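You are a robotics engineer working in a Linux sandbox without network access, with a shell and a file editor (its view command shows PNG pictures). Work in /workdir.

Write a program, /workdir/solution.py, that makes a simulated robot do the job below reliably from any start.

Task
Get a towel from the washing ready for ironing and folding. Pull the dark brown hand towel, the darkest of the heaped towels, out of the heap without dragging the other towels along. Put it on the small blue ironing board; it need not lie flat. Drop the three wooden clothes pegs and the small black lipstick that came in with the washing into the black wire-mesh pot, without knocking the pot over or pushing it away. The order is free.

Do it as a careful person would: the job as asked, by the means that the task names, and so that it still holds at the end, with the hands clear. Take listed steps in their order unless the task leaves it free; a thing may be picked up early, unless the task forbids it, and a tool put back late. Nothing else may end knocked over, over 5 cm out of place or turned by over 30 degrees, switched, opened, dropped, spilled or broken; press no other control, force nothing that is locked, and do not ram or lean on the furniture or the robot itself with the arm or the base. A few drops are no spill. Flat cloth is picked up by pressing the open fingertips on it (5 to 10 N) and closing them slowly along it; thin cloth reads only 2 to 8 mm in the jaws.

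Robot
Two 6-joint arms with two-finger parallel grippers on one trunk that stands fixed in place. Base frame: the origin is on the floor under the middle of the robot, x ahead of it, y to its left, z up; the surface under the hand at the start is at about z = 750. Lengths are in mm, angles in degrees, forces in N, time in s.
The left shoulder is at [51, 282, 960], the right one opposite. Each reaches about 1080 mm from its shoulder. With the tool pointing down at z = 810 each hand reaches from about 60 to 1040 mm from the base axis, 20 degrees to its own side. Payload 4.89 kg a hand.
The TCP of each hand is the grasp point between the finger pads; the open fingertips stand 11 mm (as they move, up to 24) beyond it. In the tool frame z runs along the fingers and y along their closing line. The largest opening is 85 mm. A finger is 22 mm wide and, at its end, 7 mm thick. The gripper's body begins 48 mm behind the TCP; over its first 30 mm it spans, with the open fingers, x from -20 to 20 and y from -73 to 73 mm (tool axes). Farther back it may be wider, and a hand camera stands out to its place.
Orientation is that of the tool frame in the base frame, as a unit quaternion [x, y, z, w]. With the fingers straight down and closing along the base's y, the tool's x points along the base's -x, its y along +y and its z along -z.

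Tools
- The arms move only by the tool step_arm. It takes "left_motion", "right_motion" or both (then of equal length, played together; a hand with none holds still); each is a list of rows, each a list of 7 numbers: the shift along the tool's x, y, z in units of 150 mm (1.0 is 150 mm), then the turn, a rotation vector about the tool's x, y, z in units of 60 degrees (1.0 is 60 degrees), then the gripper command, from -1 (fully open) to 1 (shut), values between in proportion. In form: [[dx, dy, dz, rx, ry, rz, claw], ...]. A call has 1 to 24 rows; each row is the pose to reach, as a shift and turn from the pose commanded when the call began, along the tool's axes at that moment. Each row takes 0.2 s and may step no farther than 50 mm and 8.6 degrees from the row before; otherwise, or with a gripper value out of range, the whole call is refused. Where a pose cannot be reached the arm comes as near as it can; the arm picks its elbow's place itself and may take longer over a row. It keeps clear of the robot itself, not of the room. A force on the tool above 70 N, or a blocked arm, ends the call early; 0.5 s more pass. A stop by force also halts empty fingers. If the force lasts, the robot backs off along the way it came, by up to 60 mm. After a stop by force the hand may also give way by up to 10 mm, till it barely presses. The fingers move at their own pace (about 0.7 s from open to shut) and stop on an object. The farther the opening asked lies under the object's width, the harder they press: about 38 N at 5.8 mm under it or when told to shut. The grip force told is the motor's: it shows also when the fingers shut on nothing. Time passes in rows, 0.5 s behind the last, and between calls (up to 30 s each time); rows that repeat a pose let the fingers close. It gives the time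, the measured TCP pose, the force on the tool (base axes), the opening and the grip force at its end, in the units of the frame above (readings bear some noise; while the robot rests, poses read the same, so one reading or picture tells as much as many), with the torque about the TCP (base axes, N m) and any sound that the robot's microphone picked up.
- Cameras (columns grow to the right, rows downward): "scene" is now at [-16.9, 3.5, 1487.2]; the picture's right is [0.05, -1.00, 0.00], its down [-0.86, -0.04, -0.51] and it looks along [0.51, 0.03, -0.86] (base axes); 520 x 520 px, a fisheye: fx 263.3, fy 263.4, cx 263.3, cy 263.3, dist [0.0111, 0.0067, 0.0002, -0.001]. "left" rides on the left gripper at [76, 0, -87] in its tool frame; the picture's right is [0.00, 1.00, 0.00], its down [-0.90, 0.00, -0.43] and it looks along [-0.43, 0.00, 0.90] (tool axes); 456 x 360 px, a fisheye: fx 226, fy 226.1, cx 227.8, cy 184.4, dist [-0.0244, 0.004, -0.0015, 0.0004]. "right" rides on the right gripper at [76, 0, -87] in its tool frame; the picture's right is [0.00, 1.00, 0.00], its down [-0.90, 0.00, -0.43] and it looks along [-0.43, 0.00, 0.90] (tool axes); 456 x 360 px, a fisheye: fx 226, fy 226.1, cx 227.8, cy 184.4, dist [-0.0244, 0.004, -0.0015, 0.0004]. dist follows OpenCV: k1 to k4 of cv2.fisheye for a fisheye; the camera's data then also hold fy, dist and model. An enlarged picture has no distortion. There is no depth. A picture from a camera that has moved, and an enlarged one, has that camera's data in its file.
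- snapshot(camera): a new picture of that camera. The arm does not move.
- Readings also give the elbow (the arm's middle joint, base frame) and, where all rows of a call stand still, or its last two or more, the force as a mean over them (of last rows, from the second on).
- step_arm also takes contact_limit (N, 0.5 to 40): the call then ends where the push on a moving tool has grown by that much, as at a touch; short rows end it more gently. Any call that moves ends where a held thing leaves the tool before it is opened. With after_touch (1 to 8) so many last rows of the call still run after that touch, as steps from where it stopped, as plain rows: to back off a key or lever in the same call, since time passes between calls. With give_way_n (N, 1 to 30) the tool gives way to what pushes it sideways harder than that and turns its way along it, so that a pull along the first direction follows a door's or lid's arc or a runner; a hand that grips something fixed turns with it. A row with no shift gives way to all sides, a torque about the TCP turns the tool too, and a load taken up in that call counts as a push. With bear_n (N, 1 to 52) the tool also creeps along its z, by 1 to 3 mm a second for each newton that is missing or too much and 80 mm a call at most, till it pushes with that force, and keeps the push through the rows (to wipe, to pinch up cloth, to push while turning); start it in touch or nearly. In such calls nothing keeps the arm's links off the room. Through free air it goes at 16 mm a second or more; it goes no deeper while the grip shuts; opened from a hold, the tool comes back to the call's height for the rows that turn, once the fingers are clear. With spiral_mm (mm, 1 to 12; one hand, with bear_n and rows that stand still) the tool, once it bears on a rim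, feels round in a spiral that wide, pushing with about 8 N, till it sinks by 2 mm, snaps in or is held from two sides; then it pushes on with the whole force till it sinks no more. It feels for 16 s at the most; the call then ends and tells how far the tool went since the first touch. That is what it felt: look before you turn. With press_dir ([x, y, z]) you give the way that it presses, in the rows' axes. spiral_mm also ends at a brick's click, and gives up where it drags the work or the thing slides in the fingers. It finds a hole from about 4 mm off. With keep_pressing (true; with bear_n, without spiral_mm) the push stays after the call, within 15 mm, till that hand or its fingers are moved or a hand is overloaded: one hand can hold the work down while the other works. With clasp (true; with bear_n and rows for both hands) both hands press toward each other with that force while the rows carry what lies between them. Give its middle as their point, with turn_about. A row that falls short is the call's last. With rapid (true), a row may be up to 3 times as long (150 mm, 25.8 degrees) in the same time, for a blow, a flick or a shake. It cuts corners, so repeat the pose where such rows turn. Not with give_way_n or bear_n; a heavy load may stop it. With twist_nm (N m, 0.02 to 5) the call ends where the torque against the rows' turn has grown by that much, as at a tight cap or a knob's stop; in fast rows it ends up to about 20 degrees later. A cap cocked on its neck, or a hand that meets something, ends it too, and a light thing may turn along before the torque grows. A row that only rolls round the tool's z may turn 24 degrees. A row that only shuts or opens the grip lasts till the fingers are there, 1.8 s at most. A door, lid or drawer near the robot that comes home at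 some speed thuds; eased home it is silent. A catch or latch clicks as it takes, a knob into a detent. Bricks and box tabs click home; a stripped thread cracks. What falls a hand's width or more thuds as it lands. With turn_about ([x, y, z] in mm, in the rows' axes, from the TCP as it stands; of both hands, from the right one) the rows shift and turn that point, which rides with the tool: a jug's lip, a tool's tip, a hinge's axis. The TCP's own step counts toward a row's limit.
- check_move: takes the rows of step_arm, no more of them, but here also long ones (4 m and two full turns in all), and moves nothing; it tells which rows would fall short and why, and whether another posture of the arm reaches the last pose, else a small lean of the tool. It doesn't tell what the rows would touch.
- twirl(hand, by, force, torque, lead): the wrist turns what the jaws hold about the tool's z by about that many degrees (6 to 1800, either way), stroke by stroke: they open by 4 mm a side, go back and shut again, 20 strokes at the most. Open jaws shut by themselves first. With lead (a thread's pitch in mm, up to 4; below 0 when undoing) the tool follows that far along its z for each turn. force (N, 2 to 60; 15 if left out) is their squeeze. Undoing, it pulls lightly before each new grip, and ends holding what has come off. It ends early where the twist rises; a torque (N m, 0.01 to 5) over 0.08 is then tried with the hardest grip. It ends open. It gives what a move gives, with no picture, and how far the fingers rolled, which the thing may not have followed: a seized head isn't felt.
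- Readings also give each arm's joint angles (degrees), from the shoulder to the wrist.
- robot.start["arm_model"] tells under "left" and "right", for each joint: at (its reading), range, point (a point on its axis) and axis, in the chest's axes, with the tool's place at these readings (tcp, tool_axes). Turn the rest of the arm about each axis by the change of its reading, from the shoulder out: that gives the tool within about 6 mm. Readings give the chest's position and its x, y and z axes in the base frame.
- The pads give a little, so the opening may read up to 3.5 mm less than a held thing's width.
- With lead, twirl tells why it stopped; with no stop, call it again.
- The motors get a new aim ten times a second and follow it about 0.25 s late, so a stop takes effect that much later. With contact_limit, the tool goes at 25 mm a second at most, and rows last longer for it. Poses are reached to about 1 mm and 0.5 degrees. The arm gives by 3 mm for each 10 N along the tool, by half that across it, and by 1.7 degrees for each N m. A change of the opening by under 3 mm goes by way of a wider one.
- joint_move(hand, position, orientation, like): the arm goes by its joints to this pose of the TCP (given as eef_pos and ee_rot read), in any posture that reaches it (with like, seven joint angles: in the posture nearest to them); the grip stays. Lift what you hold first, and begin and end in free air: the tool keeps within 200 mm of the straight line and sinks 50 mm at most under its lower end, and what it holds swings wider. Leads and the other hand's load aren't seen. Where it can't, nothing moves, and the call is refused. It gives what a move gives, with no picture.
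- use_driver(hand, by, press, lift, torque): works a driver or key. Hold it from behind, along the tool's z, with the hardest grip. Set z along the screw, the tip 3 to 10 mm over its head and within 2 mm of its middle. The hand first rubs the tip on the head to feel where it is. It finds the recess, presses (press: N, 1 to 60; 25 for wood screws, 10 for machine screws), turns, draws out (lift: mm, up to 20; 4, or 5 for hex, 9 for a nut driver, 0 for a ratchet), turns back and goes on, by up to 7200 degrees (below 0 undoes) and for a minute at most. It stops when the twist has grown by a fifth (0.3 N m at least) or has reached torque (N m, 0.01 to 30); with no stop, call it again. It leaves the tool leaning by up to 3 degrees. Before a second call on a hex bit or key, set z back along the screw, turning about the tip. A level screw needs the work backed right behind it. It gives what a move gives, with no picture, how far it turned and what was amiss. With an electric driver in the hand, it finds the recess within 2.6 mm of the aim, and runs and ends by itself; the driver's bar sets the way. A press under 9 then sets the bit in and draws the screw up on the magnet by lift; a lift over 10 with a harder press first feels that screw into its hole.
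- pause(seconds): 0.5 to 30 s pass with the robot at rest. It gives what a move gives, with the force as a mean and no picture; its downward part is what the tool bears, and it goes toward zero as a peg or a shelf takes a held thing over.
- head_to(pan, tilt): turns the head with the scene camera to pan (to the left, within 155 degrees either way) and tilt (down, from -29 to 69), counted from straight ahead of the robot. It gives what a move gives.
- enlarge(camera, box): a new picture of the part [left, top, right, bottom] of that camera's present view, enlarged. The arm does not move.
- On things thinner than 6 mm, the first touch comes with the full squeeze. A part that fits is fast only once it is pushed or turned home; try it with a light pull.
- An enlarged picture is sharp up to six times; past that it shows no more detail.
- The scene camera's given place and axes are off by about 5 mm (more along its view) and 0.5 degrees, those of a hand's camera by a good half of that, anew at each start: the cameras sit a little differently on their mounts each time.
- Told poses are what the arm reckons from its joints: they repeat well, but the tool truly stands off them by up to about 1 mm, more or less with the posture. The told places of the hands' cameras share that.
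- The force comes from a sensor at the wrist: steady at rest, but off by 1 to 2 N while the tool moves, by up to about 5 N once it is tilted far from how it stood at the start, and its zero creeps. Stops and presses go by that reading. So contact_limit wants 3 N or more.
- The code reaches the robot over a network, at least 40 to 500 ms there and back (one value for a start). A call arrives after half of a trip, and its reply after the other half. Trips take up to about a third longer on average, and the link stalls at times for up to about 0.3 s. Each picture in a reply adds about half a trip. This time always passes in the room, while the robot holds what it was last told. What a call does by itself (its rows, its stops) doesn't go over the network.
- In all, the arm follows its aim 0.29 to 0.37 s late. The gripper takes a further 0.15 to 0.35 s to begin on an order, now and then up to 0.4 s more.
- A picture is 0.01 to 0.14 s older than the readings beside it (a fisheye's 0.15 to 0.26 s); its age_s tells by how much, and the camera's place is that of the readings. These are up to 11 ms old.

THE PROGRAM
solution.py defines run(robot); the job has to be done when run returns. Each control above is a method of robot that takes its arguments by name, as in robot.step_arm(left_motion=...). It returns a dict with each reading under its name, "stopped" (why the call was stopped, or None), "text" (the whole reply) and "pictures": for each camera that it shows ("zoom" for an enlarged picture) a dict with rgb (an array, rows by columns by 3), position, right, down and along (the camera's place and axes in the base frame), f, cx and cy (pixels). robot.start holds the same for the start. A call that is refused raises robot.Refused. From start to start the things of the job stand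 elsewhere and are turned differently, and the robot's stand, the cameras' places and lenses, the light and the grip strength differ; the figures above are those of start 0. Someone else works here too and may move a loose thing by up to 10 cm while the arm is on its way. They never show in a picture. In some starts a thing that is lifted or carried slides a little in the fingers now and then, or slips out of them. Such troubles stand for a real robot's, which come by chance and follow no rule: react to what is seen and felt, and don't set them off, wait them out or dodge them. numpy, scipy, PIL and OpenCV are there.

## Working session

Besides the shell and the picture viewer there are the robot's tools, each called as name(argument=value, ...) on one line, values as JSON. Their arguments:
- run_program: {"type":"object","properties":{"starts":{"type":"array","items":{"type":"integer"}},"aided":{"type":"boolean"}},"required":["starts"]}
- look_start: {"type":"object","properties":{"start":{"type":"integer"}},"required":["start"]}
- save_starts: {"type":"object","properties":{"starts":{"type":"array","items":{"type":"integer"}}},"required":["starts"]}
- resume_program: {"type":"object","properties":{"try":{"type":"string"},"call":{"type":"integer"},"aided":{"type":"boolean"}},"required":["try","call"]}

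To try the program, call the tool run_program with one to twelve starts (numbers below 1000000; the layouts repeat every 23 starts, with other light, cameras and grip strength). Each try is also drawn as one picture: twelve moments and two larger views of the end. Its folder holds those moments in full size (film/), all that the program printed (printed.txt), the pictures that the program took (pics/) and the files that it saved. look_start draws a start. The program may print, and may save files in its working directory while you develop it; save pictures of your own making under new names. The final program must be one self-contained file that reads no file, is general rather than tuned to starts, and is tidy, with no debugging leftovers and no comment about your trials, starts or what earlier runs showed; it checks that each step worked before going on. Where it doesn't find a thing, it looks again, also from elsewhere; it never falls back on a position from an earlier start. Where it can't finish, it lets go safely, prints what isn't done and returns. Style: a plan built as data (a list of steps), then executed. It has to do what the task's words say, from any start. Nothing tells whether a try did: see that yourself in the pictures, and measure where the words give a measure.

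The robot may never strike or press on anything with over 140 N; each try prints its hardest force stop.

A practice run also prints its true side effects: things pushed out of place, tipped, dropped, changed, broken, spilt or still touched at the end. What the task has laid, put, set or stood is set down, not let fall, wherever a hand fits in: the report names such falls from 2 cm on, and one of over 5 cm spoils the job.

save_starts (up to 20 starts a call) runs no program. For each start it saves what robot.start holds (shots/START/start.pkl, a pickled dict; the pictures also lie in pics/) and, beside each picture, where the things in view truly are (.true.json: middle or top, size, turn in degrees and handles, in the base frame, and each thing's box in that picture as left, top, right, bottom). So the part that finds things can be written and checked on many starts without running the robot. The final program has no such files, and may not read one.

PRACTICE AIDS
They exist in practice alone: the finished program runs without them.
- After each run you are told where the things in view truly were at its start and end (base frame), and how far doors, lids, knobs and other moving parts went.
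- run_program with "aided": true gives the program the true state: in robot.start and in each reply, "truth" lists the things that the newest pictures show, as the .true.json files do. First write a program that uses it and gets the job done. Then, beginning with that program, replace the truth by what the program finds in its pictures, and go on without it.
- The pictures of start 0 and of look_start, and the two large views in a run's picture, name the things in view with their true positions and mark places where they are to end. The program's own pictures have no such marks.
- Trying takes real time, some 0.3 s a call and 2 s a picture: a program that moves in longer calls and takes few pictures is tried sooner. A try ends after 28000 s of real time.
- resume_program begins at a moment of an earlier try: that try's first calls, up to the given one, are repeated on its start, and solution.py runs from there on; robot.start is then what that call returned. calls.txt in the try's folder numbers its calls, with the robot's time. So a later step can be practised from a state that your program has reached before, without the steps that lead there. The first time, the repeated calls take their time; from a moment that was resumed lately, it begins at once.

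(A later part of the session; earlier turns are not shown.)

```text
truly, at the start (base frame, mm): dark brown hand towel middle [938.0, -451.0, 763.0], its own corners [[1021.0, -584.0, 753.0], [736.0, -484.0, 754.0], [786.0, -534.0, 754.0], [999.0, -609.0, 759.0]], 27% lying open; table ironing board top [920.0, 10.0, 800.0], turned -90.0 degrees; clothes peg middle [710.0, -52.0, 755.0], turned 118.0 degrees; pen pot middle [647.0, 430.0, 799.0], turned 153.0 degrees; clothes peg middle [468.0, 139.0, 755.0], turned 17.0 degrees; clothes peg middle [474.0, 249.0, 755.0], turned 111.0 degrees; black lipstick middle [495.0, 79.0, 757.0], turned -90.0 degrees; clothes peg jaw middle [483.0, 246.0, 755.0], turned to -0.0 degrees (shut 0.0, open 17.0); clothes peg jaw middle [465.0, 130.0, 755.0], turned to -0.0 degrees (shut 0.0, open 17.0); clothes peg jaw middle [719.0, -53.0, 755.0], turned to -0.0 degrees (shut 0.0, open 17.0); trolley castor middle [757.0, 533.0, 778.0], turned to 0.0 degrees (shut 0.0, open 360.0); trolley wheel middle [752.0, 533.0, 765.0], turned to 0.0 degrees (shut 0.0, open 360.0)
truly, at the end (base frame, mm): dark brown hand towel middle [920.0, -384.0, 848.0], its own corners [[1004.0, -522.0, 754.0], [815.0, -287.0, 753.0], [780.0, -327.0, 823.0], [995.0, -525.0, 768.0]], 15% lying open; table ironing board top [920.0, 10.0, 800.0], turned -90.0 degrees; clothes peg middle [710.0, -52.0, 755.0], turned 118.0 degrees; pen pot middle [647.0, 430.0, 799.0], turned 153.0 degrees; clothes peg middle [468.0, 139.0, 755.0], turned 17.0 degrees; clothes peg middle [474.0, 249.0, 755.0], turned 111.0 degrees; black lipstick middle [495.0, 79.0, 757.0], turned -90.0 degrees; slate grey hand towel middle [809.0, -521.0, 812.0], its own corners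 [[948.0, -470.0, 849.0], [618.0, -497.0, 734.0], [659.0, -638.0, 819.0], [982.0, -648.0, 753.0]], 24% lying open; dark mauve bath towel middle [837.0, -582.0, 794.0], its own corners [[994.0, -405.0, 815.0], [685.0, -736.0, 753.0], [629.0, -659.0, 808.0], [926.0, -441.0, 919.0]], 11% lying open; mauve grey bath towel middle [887.0, -662.0, 815.0], its own corners [[1027.0, -446.0, 775.0], [633.0, -717.0, 811.0], [680.0, -788.0, 813.0], [1038.0, -454.0, 838.0]], 13% lying open; silver glasses middle [1101.0, -630.0, 824.0], turned -92.0 degrees; brown sunglasses middle [1101.0, -626.0, 809.0], turned 88.0 degrees; clothes peg jaw middle [719.0, -53.0, 755.0], turned to -0.0 degrees (shut 0.0, open 17.0); rose gold glasses middle [1153.0, -623.0, 824.0], turned -92.0 degrees; left arm of the rose gold glasses middle [1158.0, -618.0, 817.0], turned to 0.8 degrees (shut 0.0, open 90.0); white slotted basket middle [1126.0, -626.0, 792.0], turned -92.0 degrees
truly, parts that move: clothes peg jaw turns from 0 (shut) to 17 (open) degrees: -0 at the start, -0 to -0 on the way, -0 at the end; clothes peg jaw turns from 0 (shut) to 17 (open) degrees: -0 at the start, -0 to -0 on the way, -0 at the end; clothes peg jaw turns from 0 (shut) to 17 (open) degrees: -0 at the start, -0 to -0 on the way, -0 at the end; trolley castor turns from 0 (shut) to 360 (open) degrees: 0 at the start, 0 to 0 on the way, 0 at the end; trolley wheel turns from 0 (shut) to 360 (open) degrees: 0 at the start, 0 to 0 on the way, 0 at the end; clear box lid turns from 0 (shut) to 100 (open) degrees: -0 at the start, -0 to -0 on the way, -0 at the end; clothes peg jaw turns from 0 (shut) to 17 (open) degrees: -0 at the start, -0 to -0 on the way, -0 at the end; top white drawer unit drawer slides from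 0 (shut) to 475 (open) mm: 0 at the start, 0 to 0 on the way, 0 at the end
VARIANT 770 17 7 [100.  50.] [ 867.90943073 -337.89043791]
#1 r t 3.3 [480.4, -620.4, 1179.8] F [-1.1, 0.1, -0.5] gap 85.1 J [-42, -6, 0, 90, 84, 90, -42] 
#2 l t 5.6 [480.1, 360.0, 1179.8] F [0.7, 0.0, 0.7] gap 85.1 J [-10, -12, 0, 95, 83, 90, -10] 
#4 pic0 scene [('dark brown', [938, -451, 763])]
    find_board ([755.0, -197.5], [1055.0, 285.0], 129291)
    find_towels ([893.0, -388.0], 30212, 30212)
#5 pic1 sceneZ 
    find_pot ([636.0, 410.0], 0.8)
    find_small_things [('clo', [472.0, 236.0], -68), ('clo', [703.0, -61.0], -60), ('clo', [460.0, 122.0], 16), ('lip', [490.0, 67.0], -90)]
#6 r t 12.8 [852.3, -392.4, 1000.1] F [-1.0, 0.6, -0.4] gap 65.9 J [-8, 43, 0, 51, 94, 90, -10] 
#7 pic2 right [('dark brown', [938, -451, 763]), ('slate grey', [816, -523, 816]), ('dark mauve', [843, -594, 792]), ('mauve grey', [884, -670, 827])]
    find_towels ([894.0, -388.0], 24780, 24780)
#8 r t 15.6 [867.8, -337.4, 910.7] F [-0.7, 0.0, -0.2] gap 66.6 J [-4, 48, 0, 55, 104, 90, 2] 
#9 r t 19.9 [868.5, -337.5, 833.0] F [-0.7, -0.6, -0.3] gap 66.6 J [-4, 52, 0, 59, 112, 90, 2] 
#10 r t 23.4 [867.9, -338.2, 784.4] F [-1.2, 1.0, 2.8] gap 66.6 J [-4, 56, 0, 61, 116, 90, 2] stopped in row 13 (right hand): the force on the tool changed by as much as was asked; the commanded pose now lies on the row's line, as far along as the tool g
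#11 pic3 right [('dark brown', [938, -451, 763]), ('slate grey', [816, -523, 816]), ('dark mauve', [843, -594, 792]), ('mauve grey', [884, -670, 827])]
#12 r t 30.0 [868.0, -339.7, 790.7] F [-0.6, -3.6, 6.8] gap 10.9 J [-4, 55, 0, 61, 116, 90, 2] 
GAP 10.9
Setback the robot refused: the controller broke the call off; the robot may have moved
RESULT 770 17 7 False

start 27: the program ran to its end; ended at 65 s after 26 calls; force stops 0; side effects: none; picture: runs/009_start27/film.png
truly, at the start (base frame, mm): dark brown hand towel middle [838.0, -451.0, 763.0], its own corners [[921.0, -584.0, 753.0], [636.0, -484.0, 754.0], [686.0, -534.0, 754.0], [899.0, -609.0, 759.0]], 27% lying open; table ironing board top [820.0, 10.0, 800.0], turned -90.0 degrees; clothes peg middle [386.0, 119.0, 755.0], turned -107.0 degrees; pen pot middle [445.0, 419.0, 799.0], turned -95.0 degrees; clothes peg middle [583.0, 87.0, 755.0], turned -156.0 degrees; clothes peg middle [529.0, 187.0, 755.0], turned -104.0 degrees; black lipstick middle [579.0, 336.0, 757.0], turned -94.0 degrees; cream trolley middle [838.0, 625.0, 1132.0], turned -90.0 degrees; trolley castor middle [657.0, 533.0, 778.0], turned to 0.0 degrees (shut 0.0, open 360.0); trolley wheel middle [652.0, 533.0, 765.0], turned to 0.0 degrees (shut 0.0, open 360.0); clothes peg jaw middle [585.0, 96.0, 755.0], turned to -0.0 degrees (shut 0.0, open 17.0); clothes peg jaw middle [522.0, 194.0, 755.0], turned to -0.0 degrees (shut 0.0, open 17.0); table ironing board middle [820.0, 60.0, 775.0], turned -90.0 degrees; clothes peg jaw middle [381.0, 126.0, 755.0], turned to -0.0 degrees (shut 0.0, open 17.0); trolley castor middle [657.0, 717.0, 778.0], turned to 0.0 degrees (shut 0.0, open 360.0); trolley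 wheel middle [652.0, 717.0, 765.0], turned to 0.0 degrees (shut 0.0, open 360.0)
truly, at the end (base frame, mm): dark brown hand towel middle [809.0, -37.0, 831.0], its own corners [[833.0, -172.0, 804.0], [676.0, -10.0, 803.0], [700.0, -68.0, 810.0], [855.0, -115.0, 804.0]], 18% lying open; table ironing board top [820.0, 10.0, 800.0], turned -90.0 degrees; clothes peg middle [386.0, 119.0, 755.0], turned -107.0 degrees; pen pot middle [445.0, 419.0, 799.0], turned -95.0 degrees; clothes peg middle [583.0, 87.0, 755.0], turned -156.0 degrees; clothes peg middle [529.0, 187.0, 755.0], turned -104.0 degrees; black lipstick middle [579.0, 336.0, 757.0], turned -94.0 degrees; clear box lid middle [403.0, -788.0, 833.0], turned to -0.0 degrees (shut 0.0, open 100.0); black brush case middle [408.0, -710.0, 788.0], turned -90.0 degrees; grey make-up box middle [408.0, -774.0, 786.0], turned -90.0 degrees; clear storage box middle [405.0, -788.0, 790.0], turned -90.0 degrees
truly, parts that move: trolley castor turns from 0 (shut) to 360 (open) degrees: 0 at the start, 0 to 0 on the way, 0 at the end; trolley wheel turns from 0 (shut) to 360 (open) degrees: 0 at the start, 0 to 0 on the way, 0 at the end; clothes peg jaw turns from 0 (shut) to 17 (open) degrees: -0 at the start, -0 to -0 on the way, -0 at the end; clothes peg jaw turns from 0 (shut) to 17 (open) degrees: -0 at the start, -0 to -0 on the way, -0 at the end; clothes peg jaw turns from 0 (shut) to 17 (open) degrees: -0 at the start, -0 to -0 on the way, -0 at the end; trolley castor turns from 0 (shut) to 360 (open) degrees: 0 at the start, 0 to 0 on the way, 0 at the end; trolley wheel turns from 0 (shut) to 360 (open) degrees: 0 at the start, 0 to 0 on the way, 0 at the end; trolley wheel turns from 0 (shut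) to 360 (open) degrees: 0 at the start, 0 to 0 on the way, 0 at the end
 -670, 827])]
    find_towels ([789.0, -374.0], 21200, 21200)
#8 r t 16.4 [768.5, -329.8, 909.8] F [-0.4, -0.2, 0.6] gap 65.9 J [-4, 35, 0, 79, 114, 90, 2] 
#9 r t 20.6 [769.0, -329.8, 830.1] F [-0.1, 0.1, 0.2] gap 65.9 J [-4, 40, 0, 83, 123, 90, 2] 
#10 r t 23.9 [768.1, -329.7, 784.9] F [-0.8, 0.9, 3.0] gap 66.4 J [-4, 44, 0, 84, 128, 90, 2] stopped in row 12 (right hand): the force on the tool changed by as much as was asked; the commanded pose now lies on the row's line, as far along as the tool g
#11 pic3 right [('dark brown', [838, -451, 763]), ('slate grey', [716, -523, 816]), ('dark mauve', [743, -594, 792]), ('mauve grey', [784, -670, 827])]
#12 r t 28.9 [768.7, -331.2, 790.9] F [0.5, -4.1, 7.3] gap 11.1 J [-4, 43, 0, 84, 127, 90, 2] 
GAP 11.1
#13 r t 33.4 [767.6, -343.2, 1018.0] F [0.2, 0.0, -2.8] gap 10.1 J [-5, 30, 0, 70, 100, 90, -6] 
#14 r t 36.9 [765.2, -350.2, 1179.6] F [-0.5, -0.4, -1.6] gap 10.1 J [-5, 30, 0, 46, 76, 90, -11] 
#15 pic4 scene [('dark brown', [787, -344, 1000]), ('slate grey', [712, -512, 804])]
    find_board ([665.0, -195.0], [975.0, 302.5], 136891)
#16 r t 40.6 [763.5, -98.6, 1180.5] F [-0.2, -0.2, -0.9] gap 10.1 J [14, 46, 0, 18, 65, 90, -10] 
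#17 r t 45.0 [785.2, 44.5, 933.9] F [-0.2, 0.0, 0.0] gap 10.1 J [24, 58, 0, 34, 91, 90, -9] 
#18 r t 46.5 [788.4, 58.0, 920.7] F [-0.4, -0.5, 0.0] gap 10.1 J [24, 60, 0, 31, 91, 90, -9] 
#19 r t 50.7 [789.2, 58.4, 854.0] F [0.1, 0.2, 1.6] gap 10.1 J [24, 62, 0, 38, 100, 90, -8] stopped in row 16 (right hand): the force on the tool changed by as much as was asked; the commanded pose now lies on the row's line, as far along as the tool g
#20 r t 52.2 [787.8, 58.2, 861.5] F [-0.1, 0.3, 0.2] gap 10.1 J [24, 61, 0, 38, 99, 90, -8] 
#21 r t 54.3 [788.2, 58.4, 861.8] F [-0.3, 0.3, 0.1] gap 65.9 J [24, 61, 0, 37, 99, 90, -9] 
#22 r t 56.8 [788.8, 57.6, 979.7] F [-0.2, -0.2, -0.4] gap 65.9 J [24, 62, 0, 19, 81, 90, -9] 
#23 r t 61.1 [538.4, -484.2, 1137.6] F [0.2, 0.3, -0.2] gap 65.9 J [-24, -4, 0, 94, 90, 90, -31] 
#24 r t 63.2 [479.6, -619.2, 1180.1] F [0.3, 0.4, 0.1] gap 65.9 J [-42, -6, 0, 91, 85, 90, -42] 
#25 pic5 scene [('dark brown', [809, -37, 831])]
    find_board ([667.5, 0.0], [972.5, 302.5], 70356)
    find_towels ([870.0, -43.0], 61632, 0)
#26 pic6 sceneZ 
    find_pot ([442.0, 416.0], 0.79)
    find_small_things [('clo', [382.0, 117.0], 72), ('clo', [523.0, 186.0], 74), ('clo', [584.0, 88.0], 24), ('lip', [578.0, 334.0], 85), ('lip', [657.0, 539.0], 46)]
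RESULT 770 25 7 True

start 28: the program ran to its end; ended at 60 s after 26 calls; force stops 0; side effects: none; picture: runs/009_start28/film.png
truly, at the start (base frame, mm): dark brown hand towel middle [838.0, -451.0, 763.0], its own corners [[921.0, -584.0, 753.0], [636.0, -484.0, 754.0], [686.0, -534.0, 754.0], [899.0, -609.0, 759.0]], 27% lying open; table ironing board top [820.0, 10.0, 800.0], turned -90.0 degrees; clothes peg middle [408.0, -1.0, 755.0], turned 19.0 degrees; pen pot middle [495.0, 449.0, 799.0], turned 92.0 degrees; clothes peg middle [537.0, -24.0, 755.0], turned -102.0 degrees; clothes peg middle [597.0, -24.0, 755.0], turned 109.0 degrees; black lipstick middle [636.0, 216.0, 757.0], turned -97.0 degrees; clothes peg jaw middle [530.0, -17.0, 755.0], turned to -0.0 degrees (shut 0.0, open 17.0); clothes peg jaw middle [606.0, -27.0, 755.0], turned to -0.0 degrees (shut 0.0, open 17.0); clothes peg jaw middle [405.0, -10.0, 755.0], turned to -0.0 degrees (shut 0.0, open 17.0)
truly, at the end (base frame, mm): dark brown hand towel middle [805.0, -20.0, 827.0], its own corners [[839.0, -168.0, 805.0], [677.0, -51.0, 803.0], [676.0, -72.0, 804.0], [853.0, -133.0, 808.0]], 21% lying open; clothes peg middle [408.0, -1.0, 755.0], turned 19.0 degrees; pen pot middle [495.0, 449.0, 799.0], turned 92.0 degrees; clothes peg middle [537.0, -24.0, 755.0], turned -102.0 degrees; clothes peg middle [597.0, -24.0, 755.0], turned 109.0 degrees; black lipstick middle [636.0, 216.0, 757.0], turned -97.0 degrees; clear box lid middle [403.0, -788.0, 833.0], turned to -0.0 degrees (shut 0.0, open 100.0); black brush case middle [408.0, -710.0, 788.0], turned -90.0 degrees; grey make-up box middle [408.0, -774.0, 786.0], turned -90.0 degrees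; clear storage box middle [405.0, -788.0, 790.0], turned -90.0 degrees
truly, parts that move: clothes peg jaw turns from 0 (shut) to 17 (open) degrees: -0 at the start, -0 to -0 on the way, -0 at the end; clothes peg jaw turns from 0 (shut) to 17 (open) degrees: -0 at the start, -0 to -0 on the way, -0 at the end; clothes peg jaw turns from 0 (shut) to 17 (open) degrees: -0 at the start, -0 to -0 on the way, -0 at the end; clear box lid turns from 0 (shut) to 100 (open) degrees: -0 at the start, -0 to -0 on the way, -0 at the end; clothes peg jaw turns from 0 (shut) to 17 (open) degrees: -0 at the start, -0 to -0 on the way, -0 at the end; top white drawer unit drawer slides from 0 (shut) to 475 (open) mm: 0 at the start, 0 to 0 on the way, 0 at the end
9.0, -374.0], 21864, 21864)
#8 r t 14.2 [791.3, -354.8, 909.9] F [0.7, -0.7, 0.6] gap 65.9 J [-5, 37, 0, 75, 112, 90, 10] 
#9 r t 18.4 [791.5, -355.1, 830.5] F [-0.7, 0.3, 0.3] gap 65.9 J [-5, 42, 0, 79, 121, 90, 10] 
#10 r t 21.5 [792.3, -354.8, 786.3] F [-0.9, -0.1, 2.7] gap 66.4 J [-5, 46, 0, 80, 125, 90, 10] stopped in row 11 (right hand): the force on the tool changed by as much as was asked; the commanded pose now lies on the row's line, as far along as the tool g
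#11 pic3 right [('dark brown', [838, -451, 763]), ('slate grey', [716, -523, 816]), ('dark mauve', [743, -594, 792]), ('mauve grey', [784, -670, 827])]
#12 r t 26.4 [792.2, -355.5, 791.5] F [0.5, -2.5, 8.1] gap 17.2 J [-5, 45, 0, 80, 125, 90, 10] 
GAP 17.2
#13 r t 30.7 [791.1, -367.4, 1018.4] F [0.1, 0.5, -1.6] gap 15.5 J [-6, 33, 0, 65, 98, 90, -2] 
#14 r t 34.1 [791.5, -375.5, 1179.5] F [0.4, -0.4, -1.1] gap 15.1 J [-7, 35, 0, 38, 73, 90, -10] 
#15 pic4 scene [('dark brown', [806, -376, 1035]), ('slate grey', [716, -515, 805]), ('dark mauve', [742, -578, 783])]
    find_board ([660.0, -197.5], [962.5, 290.0], 130706)
#16 r t 37.5 [763.9, -107.1, 1180.3] F [0.4, -0.9, -1.0] gap 14.7 J [14, 46, 0, 20, 65, 90, -10] 
#17 r t 41.7 [774.1, 37.8, 935.0] F [0.1, 0.0, 0.7] gap 14.5 J [24, 55, 0, 40, 94, 90, -9] 
#18 r t 43.1 [773.6, 50.6, 919.2] F [0.6, -0.5, 0.2] gap 14.5 J [24, 56, 0, 39, 95, 90, -9] 
#19 r t 46.9 [775.5, 51.1, 860.1] F [-0.1, 0.4, 1.5] gap 14.5 J [24, 58, 0, 44, 102, 90, -9] stopped in row 15 (right hand): the force on the tool changed by as much as was asked; the commanded pose now lies on the row's line, as far along as the tool g
#20 r t 48.4 [774.8, 51.1, 867.7] F [-0.1, 0.5, 0.9] gap 14.5 J [24, 58, 0, 43, 101, 90, -9] 
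#21 r t 50.6 [774.6, 51.3, 867.9] F [0.1, 0.6, 0.9] gap 65.9 J [24, 58, 0, 43, 101, 90, -9] 
#22 r t 53.0 [774.5, 50.3, 979.8] F [0.4, 0.1, 0.3] gap 66.4 J [24, 56, 0, 30, 87, 90, -9] 
#23 r t 57.2 [523.4, -513.4, 1148.4] F [0.0, 0.0, 0.0] gap 66.4 J [-28, -5, 0, 94, 89, 90, -33] 
#24 r t 59.0 [480.9, -619.9, 1180.5] F [0.1, 0.4, 0.8] gap 66.4 J [-42, -6, 0, 90, 84, 90, -42] 
#25 pic5 scene [('dark brown', [805, -20, 827])]
    find_board ([665.0, 57.5], [965.0, 290.0], 52947)
    find_towels ([856.0, -38.0], 67644, 0)
#26 pic6 sceneZ 
    find_pot ([494.0, 434.0], 0.83)
    find_small_things [('clo', [529.0, -30.0], 75), ('clo', [596.0, -31.0], -70), ('clo', [404.0, -12.0], 19), ('lip', [635.0, 205.0], 81), ('lip', [662.0, 521.0], 41)]
RESULT 800 5 7 True

start 29: the program ran to its end; ended at 58 s after 26 calls; force stops 0; side effects: none; picture: runs/009_start29/film.png
truly, at the start (base frame, mm): dark brown hand towel middle [938.0, -501.0, 763.0], its own corners [[1021.0, -634.0, 753.0], [736.0, -534.0, 754.0], [786.0, -583.0, 754.0], [1000.0, -659.0, 759.0]], 27% lying open; table ironing board top [920.0, -40.0, 800.0], turned -90.0 degrees; clothes peg middle [604.0, 32.0, 755.0], turned 105.0 degrees; pen pot middle [562.0, 364.0, 799.0], turned -106.0 degrees; clothes peg middle [718.0, 19.0, 755.0], turned 8.0 degrees; clothes peg middle [550.0, -137.0, 755.0], turned -32.0 degrees; black lipstick middle [698.0, 194.0, 757.0], turned 59.0 degrees; slate grey hand towel middle [816.0, -573.0, 816.0], its own corners [[970.0, -529.0, 837.0], [618.0, -546.0, 735.0], [659.0, -687.0, 819.0], [989.0, -715.0, 753.0]], 26% lying open; clothes peg jaw middle [541.0, -141.0, 755.0], turned to -0.0 degrees (shut 0.0, open 17.0); trolley castor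 middle [757.0, 483.0, 778.0], turned to 0.0 degrees (shut 0.0, open 360.0); trolley wheel middle [752.0, 483.0, 765.0], turned to 0.0 degrees (shut 0.0, open 360.0); cream trolley middle [938.0, 575.0, 1132.0], turned -90.0 degrees; clothes peg jaw middle [612.0, 29.0, 755.0], turned to -0.0 degrees (shut 0.0, open 17.0)
truly, at the end (base frame, mm): dark brown hand towel middle [903.0, -42.0, 835.0], its own corners [[866.0, -179.0, 805.0], [782.0, -43.0, 804.0], [844.0, -139.0, 835.0], [904.0, -98.0, 803.0]], 16% lying open; table ironing board top [920.0, -40.0, 800.0], turned -90.0 degrees; clothes peg middle [604.0, 32.0, 755.0], turned 105.0 degrees; pen pot middle [562.0, 364.0, 799.0], turned -106.0 degrees; clothes peg middle [718.0, 19.0, 755.0], turned 8.0 degrees; clothes peg middle [550.0, -137.0, 755.0], turned -32.0 degrees; black lipstick middle [698.0, 194.0, 757.0], turned 59.0 degrees; clear box lid middle [503.0, -838.0, 833.0], turned to -0.0 degrees (shut 0.0, open 100.0); black brush case middle [508.0, -760.0, 788.0], turned -90.0 degrees; grey make-up box middle [508.0, -824.0, 786.0], turned -90.0 degrees
truly, parts that move: clothes peg jaw turns from 0 (shut) to 17 (open) degrees: -0 at the start, -0 to -0 on the way, -0 at the end; trolley castor turns from 0 (shut) to 360 (open) degrees: 0 at the start, 0 to 0 on the way, 0 at the end; trolley wheel turns from 0 (shut) to 360 (open) degrees: 0 at the start, 0 to 0 on the way, 0 at the end; clothes peg jaw turns from 0 (shut) to 17 (open) degrees: -0 at the start, -0 to -0 on the way, -0 at the end; clear box lid turns from 0 (shut) to 100 (open) degrees: -0 at the start, -0 to -0 on the way, -0 at the end; clothes peg jaw turns from 0 (shut) to 17 (open) degrees: -0 at the start, -0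 to -0 on the way, -0 at the end; top white drawer unit drawer slides from 0 (shut) to 475 (open) mm: 0 at the start, 0 to 0 on the way, 0 at the end; clothes peg jaw turns from 0 (shut) to 17 (open) degrees: -0 at the start, -0 to -0 on the way, -0 at the end
    find_towels ([888.0, -425.0], 22332, 22332)
#8 r t 13.8 [893.7, -398.7, 909.5] F [-0.2, -0.4, 0.8] gap 65.9 J [-8, 52, 0, 47, 100, 90, 7] 
#9 r t 17.9 [893.4, -399.4, 830.0] F [0.1, 0.3, 1.0] gap 65.9 J [-8, 56, 0, 53, 109, 90, 8] 
#10 r t 21.0 [893.9, -398.5, 785.4] F [-0.3, -0.1, 2.9] gap 66.3 J [-8, 59, 0, 54, 113, 90, 7] stopped in row 12 (right hand): the force on the tool changed by as much as was asked; the commanded pose now lies on the row's line, as far along as the tool g
#11 pic3 right [('dark brown', [938, -501, 763]), ('slate grey', [816, -573, 816]), ('dark mauve', [843, -644, 792]), ('mauve grey', [885, -720, 827])]
#12 r t 26.9 [894.0, -399.5, 789.6] F [-0.2, -3.1, 6.9] gap 14.1 J [-8, 58, 0, 54, 113, 90, 7] 
GAP 14.1
#13 r t 31.1 [893.5, -412.1, 1017.2] F [-0.1, 0.1, -2.0] gap 13.1 J [-9, 46, 0, 45, 97, 89, -3] 
#14 r t 34.3 [892.6, -419.9, 1180.2] F [-0.4, 0.1, -1.6] gap 13.1 J [-10, 43, 0, 30, 87, 87, -10] 
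#15 pic4 scene [('dark brown', [919, -421, 1037]), ('slate grey', [816, -564, 804])]
    find_board ([765.0, -235.0], [1067.5, 260.0], 133350)
#16 r t 37.8 [869.3, -140.6, 1178.9] F [-0.3, -0.3, -1.4] gap 12.7 J [9, 50, 0, 16, 81, 88, -9] 
#17 r t 41.9 [879.6, 4.2, 934.8] F [-0.8, -0.6, 0.1] gap 12.7 J [19, 64, 0, 25, 99, 89, -8] 
#18 r t 43.2 [880.0, 17.1, 920.3] F [-0.2, -0.8, 0.1] gap 12.7 J [19, 65, 0, 24, 99, 89, -9] 
#19 r t 46.1 [880.1, 18.0, 881.8] F [-0.8, 0.6, 2.1] gap 12.7 J [19, 66, 0, 29, 105, 88, -8] stopped in row 11 (right hand): the force on the tool changed by as much as was asked; the commanded pose now lies on the row's line, as far along as the tool g
#20 r t 47.4 [879.8, 17.7, 889.7] F [-0.7, -0.9, -0.2] gap 12.7 J [19, 65, 0, 28, 104, 88, -8] 
#21 r t 49.1 [879.7, 18.0, 890.1] F [-0.9, 0.1, 0.1] gap 65.9 J [19, 66, 0, 28, 104, 88, -8] 
#22 r t 51.1 [880.4, 16.5, 980.0] F [-0.7, -0.8, 0.2] gap 65.9 J [19, 60, 0, 28, 102, 88, -9] 
#23 r t 55.3 [559.6, -492.4, 1139.8] F [-0.7, -0.3, -0.2] gap 65.9 J [-24, -2, 0, 94, 94, 88, -30] 
#24 r t 57.2 [480.3, -619.4, 1180.2] F [-0.1, -0.2, 0.3] gap 65.9 J [-42, -6, 0, 90, 84, 90, -42] 
#25 pic5 scene [('dark brown', [903, -42, 835])]
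    find_board ([767.5, -27.5], [1065.0, 260.0], 57203)
    find_towels ([980.0, -52.0], 59008, 0)
#26 pic6 sceneZ 
    find_pot ([558.0, 368.0], 0.83)
    find_small_things [('clo', [603.0, 37.0], -72), ('clo', [541.0, -134.0], -32), ('clo', [709.0, 19.0], 9), ('lip', [696.0, 199.0], 58), ('lip', [761.0, 493.0], 38)]
RESULT 800 11 7 True

start 30: the program ran to its end; ended at 31 s after 13 calls; force stops 0; side effects: hand towel dark is still touched; picture: runs/009_start30/film.png
truly, at the start (base frame, mm): dark brown hand towel middle [888.0, -451.0, 763.0], its own corners [[971.0, -584.0, 753.0], [686.0, -484.0, 754.0], [736.0, -534.0, 754.0], [949.0, -609.0, 759.0]], 27% lying open; table ironing board top [870.0, 10.0, 800.0], turned -90.0 degrees; clothes peg middle [494.0, 176.0, 755.0], turned -174.0 degrees; pen pot middle [705.0, 386.0, 799.0], turned -42.0 degrees; clothes peg middle [477.0, 204.0, 755.0], turned 179.0 degrees; clothes peg middle [459.0, -134.0, 755.0], turned -72.0 degrees; black lipstick middle [678.0, 167.0, 757.0], turned 162.0 degrees; clothes peg jaw middle [483.0, 212.0, 755.0], turned to -0.0 degrees (shut 0.0, open 17.0); clothes peg jaw middle [499.0, 185.0, 755.0], turned to -0.0 degrees (shut 0.0, open 17.0); slate grey hand towel middle [766.0, -523.0, 816.0], its own corners [[920.0, -479.0, 837.0], [568.0, -496.0, 735.0], [609.0, -637.0, 819.0], [939.0, -665.0, 753.0]], 26% lying open; clothes peg jaw middle [450.0, -131.0, 755.0], turned to -0.0 degrees (shut 0.0, open 17.0); dark mauve bath towel middle [793.0, -594.0, 792.0], its own corners [[975.0, -470.0, 778.0], [635.0, -736.0, 753.0], [578.0, -659.0, 808.0], [906.0, -391.0, 849.0]], 11% lying open; table ironing board middle [870.0, 60.0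, 775.0], turned -90.0 degrees
truly, at the end (base frame, mm): dark brown hand towel middle [879.0, -389.0, 829.0], its own corners [[966.0, -547.0, 753.0], [721.0, -331.0, 754.0], [758.0, -324.0, 777.0], [957.0, -538.0, 765.0]], 18% lying open; table ironing board top [870.0, 10.0, 800.0], turned -90.0 degrees; clothes peg middle [494.0, 176.0, 755.0], turned -174.0 degrees; pen pot middle [705.0, 386.0, 799.0], turned -42.0 degrees; clothes peg middle [477.0, 204.0, 755.0], turned 179.0 degrees; clothes peg middle [459.0, -134.0, 755.0], turned -72.0 degrees; black lipstick middle [678.0, 167.0, 757.0], turned 162.0 degrees; slate grey hand towel middle [761.0, -520.0, 810.0], its own corners [[904.0, -470.0, 847.0], [568.0, -496.0, 735.0], [609.0, -637.0, 819.0], [932.0, -650.0, 753.0]], 24% lying open; dark mauve bath towel middle [790.0, -582.0, 793.0], its own corners [[954.0, -411.0, 804.0], [635.0, -736.0, 753.0], [579.0, -659.0, 808.0], [883.0, -443.0, 915.0]], 11% lying open; mauve grey bath towel middle [838.0, -664.0, 816.0], its own corners [[989.0, -451.0, 779.0], [583.0, -716.0, 811.0], [630.0, -788.0, 813.0], [989.0, -458.0, 849.0]], 13% lying open; silver glasses middle [1051.0, -630.0, 824.0], turned -92.0 degrees; white slotted basket middle [1076.0, -626.0, 792.0], turned -92.0 degrees; black glasses middle [1101.0, -626.0, 809.0], turned -92.0 degrees; black glasses case middle [1099.0, -626.0, 775.0], turned -92.0 degrees; table ironing board middle [870.0, 60.0, 775.0], turned -90.0 degrees; clothes peg jaw middle [483.0, 212.0, 755.0], turned to -0.0 degrees (shut 0.0, open 17.0)
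truly, parts that move: clothes peg jaw turns from 0 (shut) to 17 (open) degrees: -0 at the start, -0 to -0 on the way, -0 at the end; clothes peg jaw turns from 0 (shut) to 17 (open) degrees: -0 at the start, -0 to -0 on the way, -0 at the end; clothes peg jaw turns from 0 (shut) to 17 (open) degrees: -0 at the start, -0 to -0 on the way, -0 at the end; clear box lid turns from 0 (shut) to 100 (open) degrees: -0 at the start, -0 to -0 on the way, -0 at the end; clothes peg jaw turns from 0 (shut) to 17 (open) degrees: -0 at the start, -0 to -0 on the way, -0 at the end; top white drawer unit drawer slides from 0 (shut) to 475 (open) mm: 0 at the start, 0 to 0 on the way, 0 at the end
VARIANT 800 17 7 [50. 50.] [ 844.8236191  -342.81851653]
#1 r t 3.2 [480.4, -619.5, 1179.9] F [0.2, 0.4, 0.2] gap 85.1 J [-42, -6, 0, 90, 84, 90, -42] 
#2 l t 5.3 [479.7, 359.6, 1180.1] F [-0.1, -0.3, -0.1] gap 85.1 J [-10, -12, 0, 95, 83, 90, -10] 
#4 pic0 scene [('dark brown', [888, -451, 763])]
    find_board ([717.5, -187.5], [1035.0, 310.0], 139212)
    find_towels ([859.0, -380.0], 31228, 31228)
#5 pic1 sceneZ 
    find_pot ([704.0, 390.0], 0.84)
    find_small_things [('clo', [460.0, -133.0], -71), ('clo', [498.0, 182.0], 7), ('clo', [481.0, 209.0], 1), ('lip', [683.0, 171.0], -15), ('lip', [712.0, 543.0], 41)]
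#6 r t 11.5 [802.7, -394.0, 1000.1] F [0.1, 0.4, 0.0] gap 66.4 J [-8, 35, 0, 65, 100, 90, -10] 
#7 pic2 right [('dark brown', [888, -451, 763]), ('slate grey', [766, -523, 816]), ('dark mauve', [793, -594, 792]), ('mauve grey', [834, -670, 827])]
    find_towels ([839.0, -374.0], 21752, 21752)
#8 r t 13.8 [844.5, -343.1, 909.8] F [-0.3, -0.1, 0.3] gap 66.4 J [-4, 45, 0, 61, 106, 90, 11] 
#9 r t 17.9 [845.0, -342.9, 830.0] F [0.3, 0.0, 0.7] gap 66.4 J [-4, 49, 0, 66, 115, 90, 11] 
#10 r t 20.9 [845.0, -342.0, 784.7] F [-0.6, 0.9, 3.1] gap 66.4 J [-4, 52, 0, 67, 119, 90, 11] stopped in row 12 (right hand): the force on the tool changed by as much as was asked; the commanded pose now lies on the row's line, as far along as the tool g
#11 pic3 right [('dark brown', [888, -451, 763]), ('slate grey', [766, -523, 816]), ('dark mauve', [793, -594, 792]), ('mauve grey', [834, -670, 827])]
#12 r t 27.5 [845.3, -344.1, 791.4] F [0.5, -3.2, 7.2] gap 10.8 J [-4, 52, 0, 67, 119, 90, 11] 
GAP 10.8
Setback the robot refused: the controller broke the call off; the robot may have moved
RESULT 800 17 7 False

start 31: the program ran to its end; ended at 62 s after 26 calls; force stops 0; side effects: none; picture: runs/009_start31/film.png
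truly, at the start (base frame, mm): dark brown hand towel middle [938.0, -501.0, 763.0], its own corners [[1021.0, -634.0, 753.0], [736.0, -534.0, 754.0], [786.0, -584.0, 754.0], [999.0, -659.0, 759.0]], 27% lying open; table ironing board top [920.0, -40.0, 800.0], turned -90.0 degrees; clothes peg middle [609.0, -189.0, 755.0], turned -143.0 degrees; pen pot middle [525.0, 162.0, 799.0], turned -61.0 degrees; clothes peg middle [610.0, -70.0, 755.0], turned -143.0 degrees; clothes peg middle [510.0, -61.0, 755.0], turned 101.0 degrees; black lipstick middle [630.0, 310.0, 757.0], turned 105.0 degrees; slate grey hand towel middle [816.0, -573.0, 816.0], its own corners [[970.0, -529.0, 837.0], [618.0, -546.0, 735.0], [659.0, -687.0, 819.0], [989.0, -715.0, 753.0]], 26% lying open; dark mauve bath towel middle [843.0, -644.0, 792.0], its own corners [[1025.0, -520.0, 778.0], [685.0, -786.0, 753.0], [628.0, -709.0, 808.0], [956.0, -441.0, 849.0]], 11% lying open; clothes peg jaw middle [609.0, -180.0, 755.0], turned to -0.0 degrees (shut 0.0, open 17.0); clothes peg jaw middle [519.0, -65.0, 755.0], turned to -0.0 degrees (shut 0.0, open 17.0); clothes peg jaw middle [610.0, -61.0, 755.0], turned to -0.0 degrees (shut 0.0, open 17.0)
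truly, at the end (base frame, mm): dark brown hand towel middle [913.0, -58.0, 829.0], its own corners [[936.0, -200.0, 805.0], [790.0, -75.0, 804.0], [788.0, -97.0, 804.0], [953.0, -150.0, 806.0]], 19% lying open; table ironing board top [920.0, -40.0, 800.0], turned -90.0 degrees; clothes peg middle [609.0, -189.0, 755.0], turned -143.0 degrees; pen pot middle [525.0, 162.0, 799.0], turned -61.0 degrees; clothes peg middle [610.0, -70.0, 755.0], turned -143.0 degrees; clothes peg middle [510.0, -61.0, 755.0], turned 101.0 degrees; black lipstick middle [630.0, 310.0, 757.0], turned 105.0 degrees; clear box lid middle [503.0, -838.0, 833.0], turned to -0.0 degrees (shut 0.0, open 100.0); black brush case middle [508.0, -760.0, 788.0], turned -90.0 degrees; grey make-up box middle [508.0, -824.0, 786.0], turned -90.0 degrees
truly, parts that move: clothes peg jaw turns from 0 (shut) to 17 (open) degrees: -0 at the start, -0 to -0 on the way, -0 at the end; clothes peg jaw turns from 0 (shut) to 17 (open) degrees: -0 at the start, -0 to -0 on the way, -0 at the end; clothes peg jaw turns from 0 (shut) to 17 (open) degrees: -0 at the start, -0 to -0 on the way, -0 at the end; clear box lid turns from 0 (shut) to 100 (open) degrees: -0 at the start, -0 to -0 on the way, -0 at the end; clothes peg jaw turns from 0 (shut) to 17 (open) degrees: -0 at the start, -0 to -0 on the way, -0 at the end; top white drawer unit drawer slides from 0 (shut) to 475 (open) mm: 0 at the start, 0 to 0 on the way, 0 at the end
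, -720, 827])]
    find_towels ([890.0, -426.0], 22320, 22320)
#8 r t 14.3 [897.9, -385.2, 911.1] F [0.0, 0.3, 0.3] gap 66.3 J [-7, 53, 0, 46, 99, 90, 8] 
#9 r t 18.5 [897.0, -385.0, 833.0] F [-0.1, -0.1, 0.4] gap 66.0 J [-7, 56, 0, 52, 108, 90, 8] 
#10 r t 21.8 [897.7, -385.4, 785.0] F [-0.5, 0.5, 3.4] gap 66.3 J [-7, 59, 0, 53, 113, 91, 8] stopped in row 13 (right hand): the force on the tool changed by as much as was asked; the commanded pose now lies on the row's line, as far along as the tool g
#11 pic3 right [('dark brown', [938, -501, 763]), ('slate grey', [816, -573, 816]), ('dark mauve', [843, -644, 792]), ('mauve grey', [884, -720, 827])]
#12 r t 28.4 [897.7, -386.7, 791.2] F [-0.8, -3.0, 7.7] gap 9.9 J [-7, 59, 0, 53, 112, 90, 8] 
GAP 9.9
#13 r t 32.5 [897.7, -399.4, 1017.8] F [0.6, -0.1, -2.4] gap 9.6 J [-8, 47, 0, 43, 96, 89, -2] 
#14 r t 35.9 [897.3, -405.5, 1179.7] F [-0.1, 0.4, -1.5] gap 9.6 J [-9, 44, 0, 29, 87, 88, -10] 
#15 pic4 scene [('dark brown', [930, -403, 1022]), ('slate grey', [816, -561, 803])]
    find_board ([760.0, -232.5], [1060.0, 257.5], 130619)
#16 r t 39.5 [866.2, -141.2, 1179.7] F [-0.1, 0.4, -1.5] gap 9.3 J [9, 49, 0, 18, 82, 87, -10] 
#17 r t 43.6 [872.8, 3.7, 934.5] F [-0.1, 0.0, -0.2] gap 9.3 J [19, 61, 0, 30, 101, 89, -8] 
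#18 r t 45.0 [871.7, 17.9, 919.7] F [0.0, -0.1, -0.3] gap 9.3 J [20, 63, 0, 28, 101, 88, -9] 
#19 r t 48.7 [872.3, 17.8, 860.4] F [0.5, 1.1, 2.0] gap 9.3 J [20, 65, 0, 34, 108, 88, -8] stopped in row 15 (right hand): the force on the tool changed by as much as was asked; the commanded pose now lies on the row's line, as far along as the tool g
#20 r t 50.0 [872.2, 16.9, 867.8] F [0.3, 0.6, -0.3] gap 9.3 J [20, 64, 0, 34, 108, 89, -9] 
#21 r t 52.0 [872.1, 17.2, 868.1] F [0.1, 0.4, -0.1] gap 66.0 J [20, 64, 0, 34, 108, 89, -9] 
#22 r t 54.3 [872.6, 17.2, 979.7] F [-0.1, 0.3, -0.3] gap 66.0 J [20, 65, 0, 15, 90, 89, -9] 
#23 r t 58.5 [558.3, -493.4, 1137.7] F [-0.1, 0.3, -0.2] gap 66.0 J [-25, -2, 0, 93, 93, 88, -30] 
#24 r t 60.4 [480.1, -619.6, 1180.9] F [0.0, 0.0, -0.1] gap 66.0 J [-42, -6, 0, 90, 84, 90, -42] 
#25 pic5 scene [('dark brown', [913, -58, 829])]
    find_board ([765.0, 7.5], [1062.5, 257.5], 56388)
    find_towels ([970.0, -58.0], 69624, 0)
#26 pic6 sceneZ 
    find_pot ([518.0, 164.0], 0.76)
    find_small_things [('clo', [602.0, -179.0], 35), ('clo', [509.0, -57.0], -77), ('clo', [602.0, -61.0], 35), ('lip', [622.0, 313.0], -75), ('lip', [752.0, 489.0], 36)]
RESULT 800 25 7 True

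start 32: the program ran to its end; ended at 55 s after 26 calls; force stops 0; side effects: none; picture: runs/009_start32/film.png
truly, at the start (base frame, mm): dark brown hand towel middle [838.0, -451.0, 763.0], its own corners [[921.0, -584.0, 753.0], [636.0, -484.0, 754.0], [686.0, -534.0, 754.0], [899.0, -609.0, 759.0]], 27% lying open; table ironing board top [820.0, 10.0, 800.0], turned -90.0 degrees; clothes peg middle [485.0, -208.0, 755.0], turned 50.0 degrees; pen pot middle [587.0, 448.0, 799.0], turned -96.0 degrees; clothes peg middle [636.0, 260.0, 755.0], turned 68.0 degrees; clothes peg middle [573.0, 94.0, 755.0], turned 83.0 degrees; black lipstick middle [405.0, 162.0, 757.0], turned 88.0 degrees; clothes peg jaw middle [487.0, -217.0, 755.0], turned to -0.0 degrees (shut 0.0, open 17.0); clothes peg jaw middle [641.0, 252.0, 755.0], turned to -0.0 degrees (shut 0.0, open 17.0); trolley castor middle [657.0, 533.0, 778.0], turned to 0.0 degrees (shut 0.0, open 360.0); trolley wheel middle [652.0, 533.0, 765.0], turned to 0.0 degrees (shut 0.0, open 360.0); cream trolley middle [838.0, 625.0, 1132.0], turned -90.0 degrees; clothes peg jaw middle [580.0, 88.0, 755.0], turned to -0.0 degrees (shut 0.0, open 17.0); table ironing board middle [820.0, 60.0, 775.0], turned -90.0 degrees
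truly, at the end (base frame, mm): dark brown hand towel middle [799.0, -2.0, 826.0], its own corners [[845.0, -117.0, 805.0], [641.0, -14.0, 800.0], [679.0, -39.0, 804.0], [872.0, -124.0, 808.0]], 20% lying open; table ironing board top [820.0, 10.0, 800.0], turned -90.0 degrees; clothes peg middle [485.0, -208.0, 755.0], turned 50.0 degrees; pen pot middle [587.0, 448.0, 799.0], turned -96.0 degrees; clothes peg middle [636.0, 260.0, 755.0], turned 68.0 degrees; clothes peg middle [573.0, 94.0, 755.0], turned 83.0 degrees; black lipstick middle [405.0, 162.0, 757.0], turned 88.0 degrees; clear box lid middle [403.0, -788.0, 833.0], turned to -0.0 degrees (shut 0.0, open 100.0); black brush case middle [408.0, -710.0, 788.0], turned -90.0 degrees; grey make-up box middle [408.0, -774.0, 786.0], turned -90.0 degrees; clear storage box middle [405.0, -788.0, 790.0], turned -90.0 degrees
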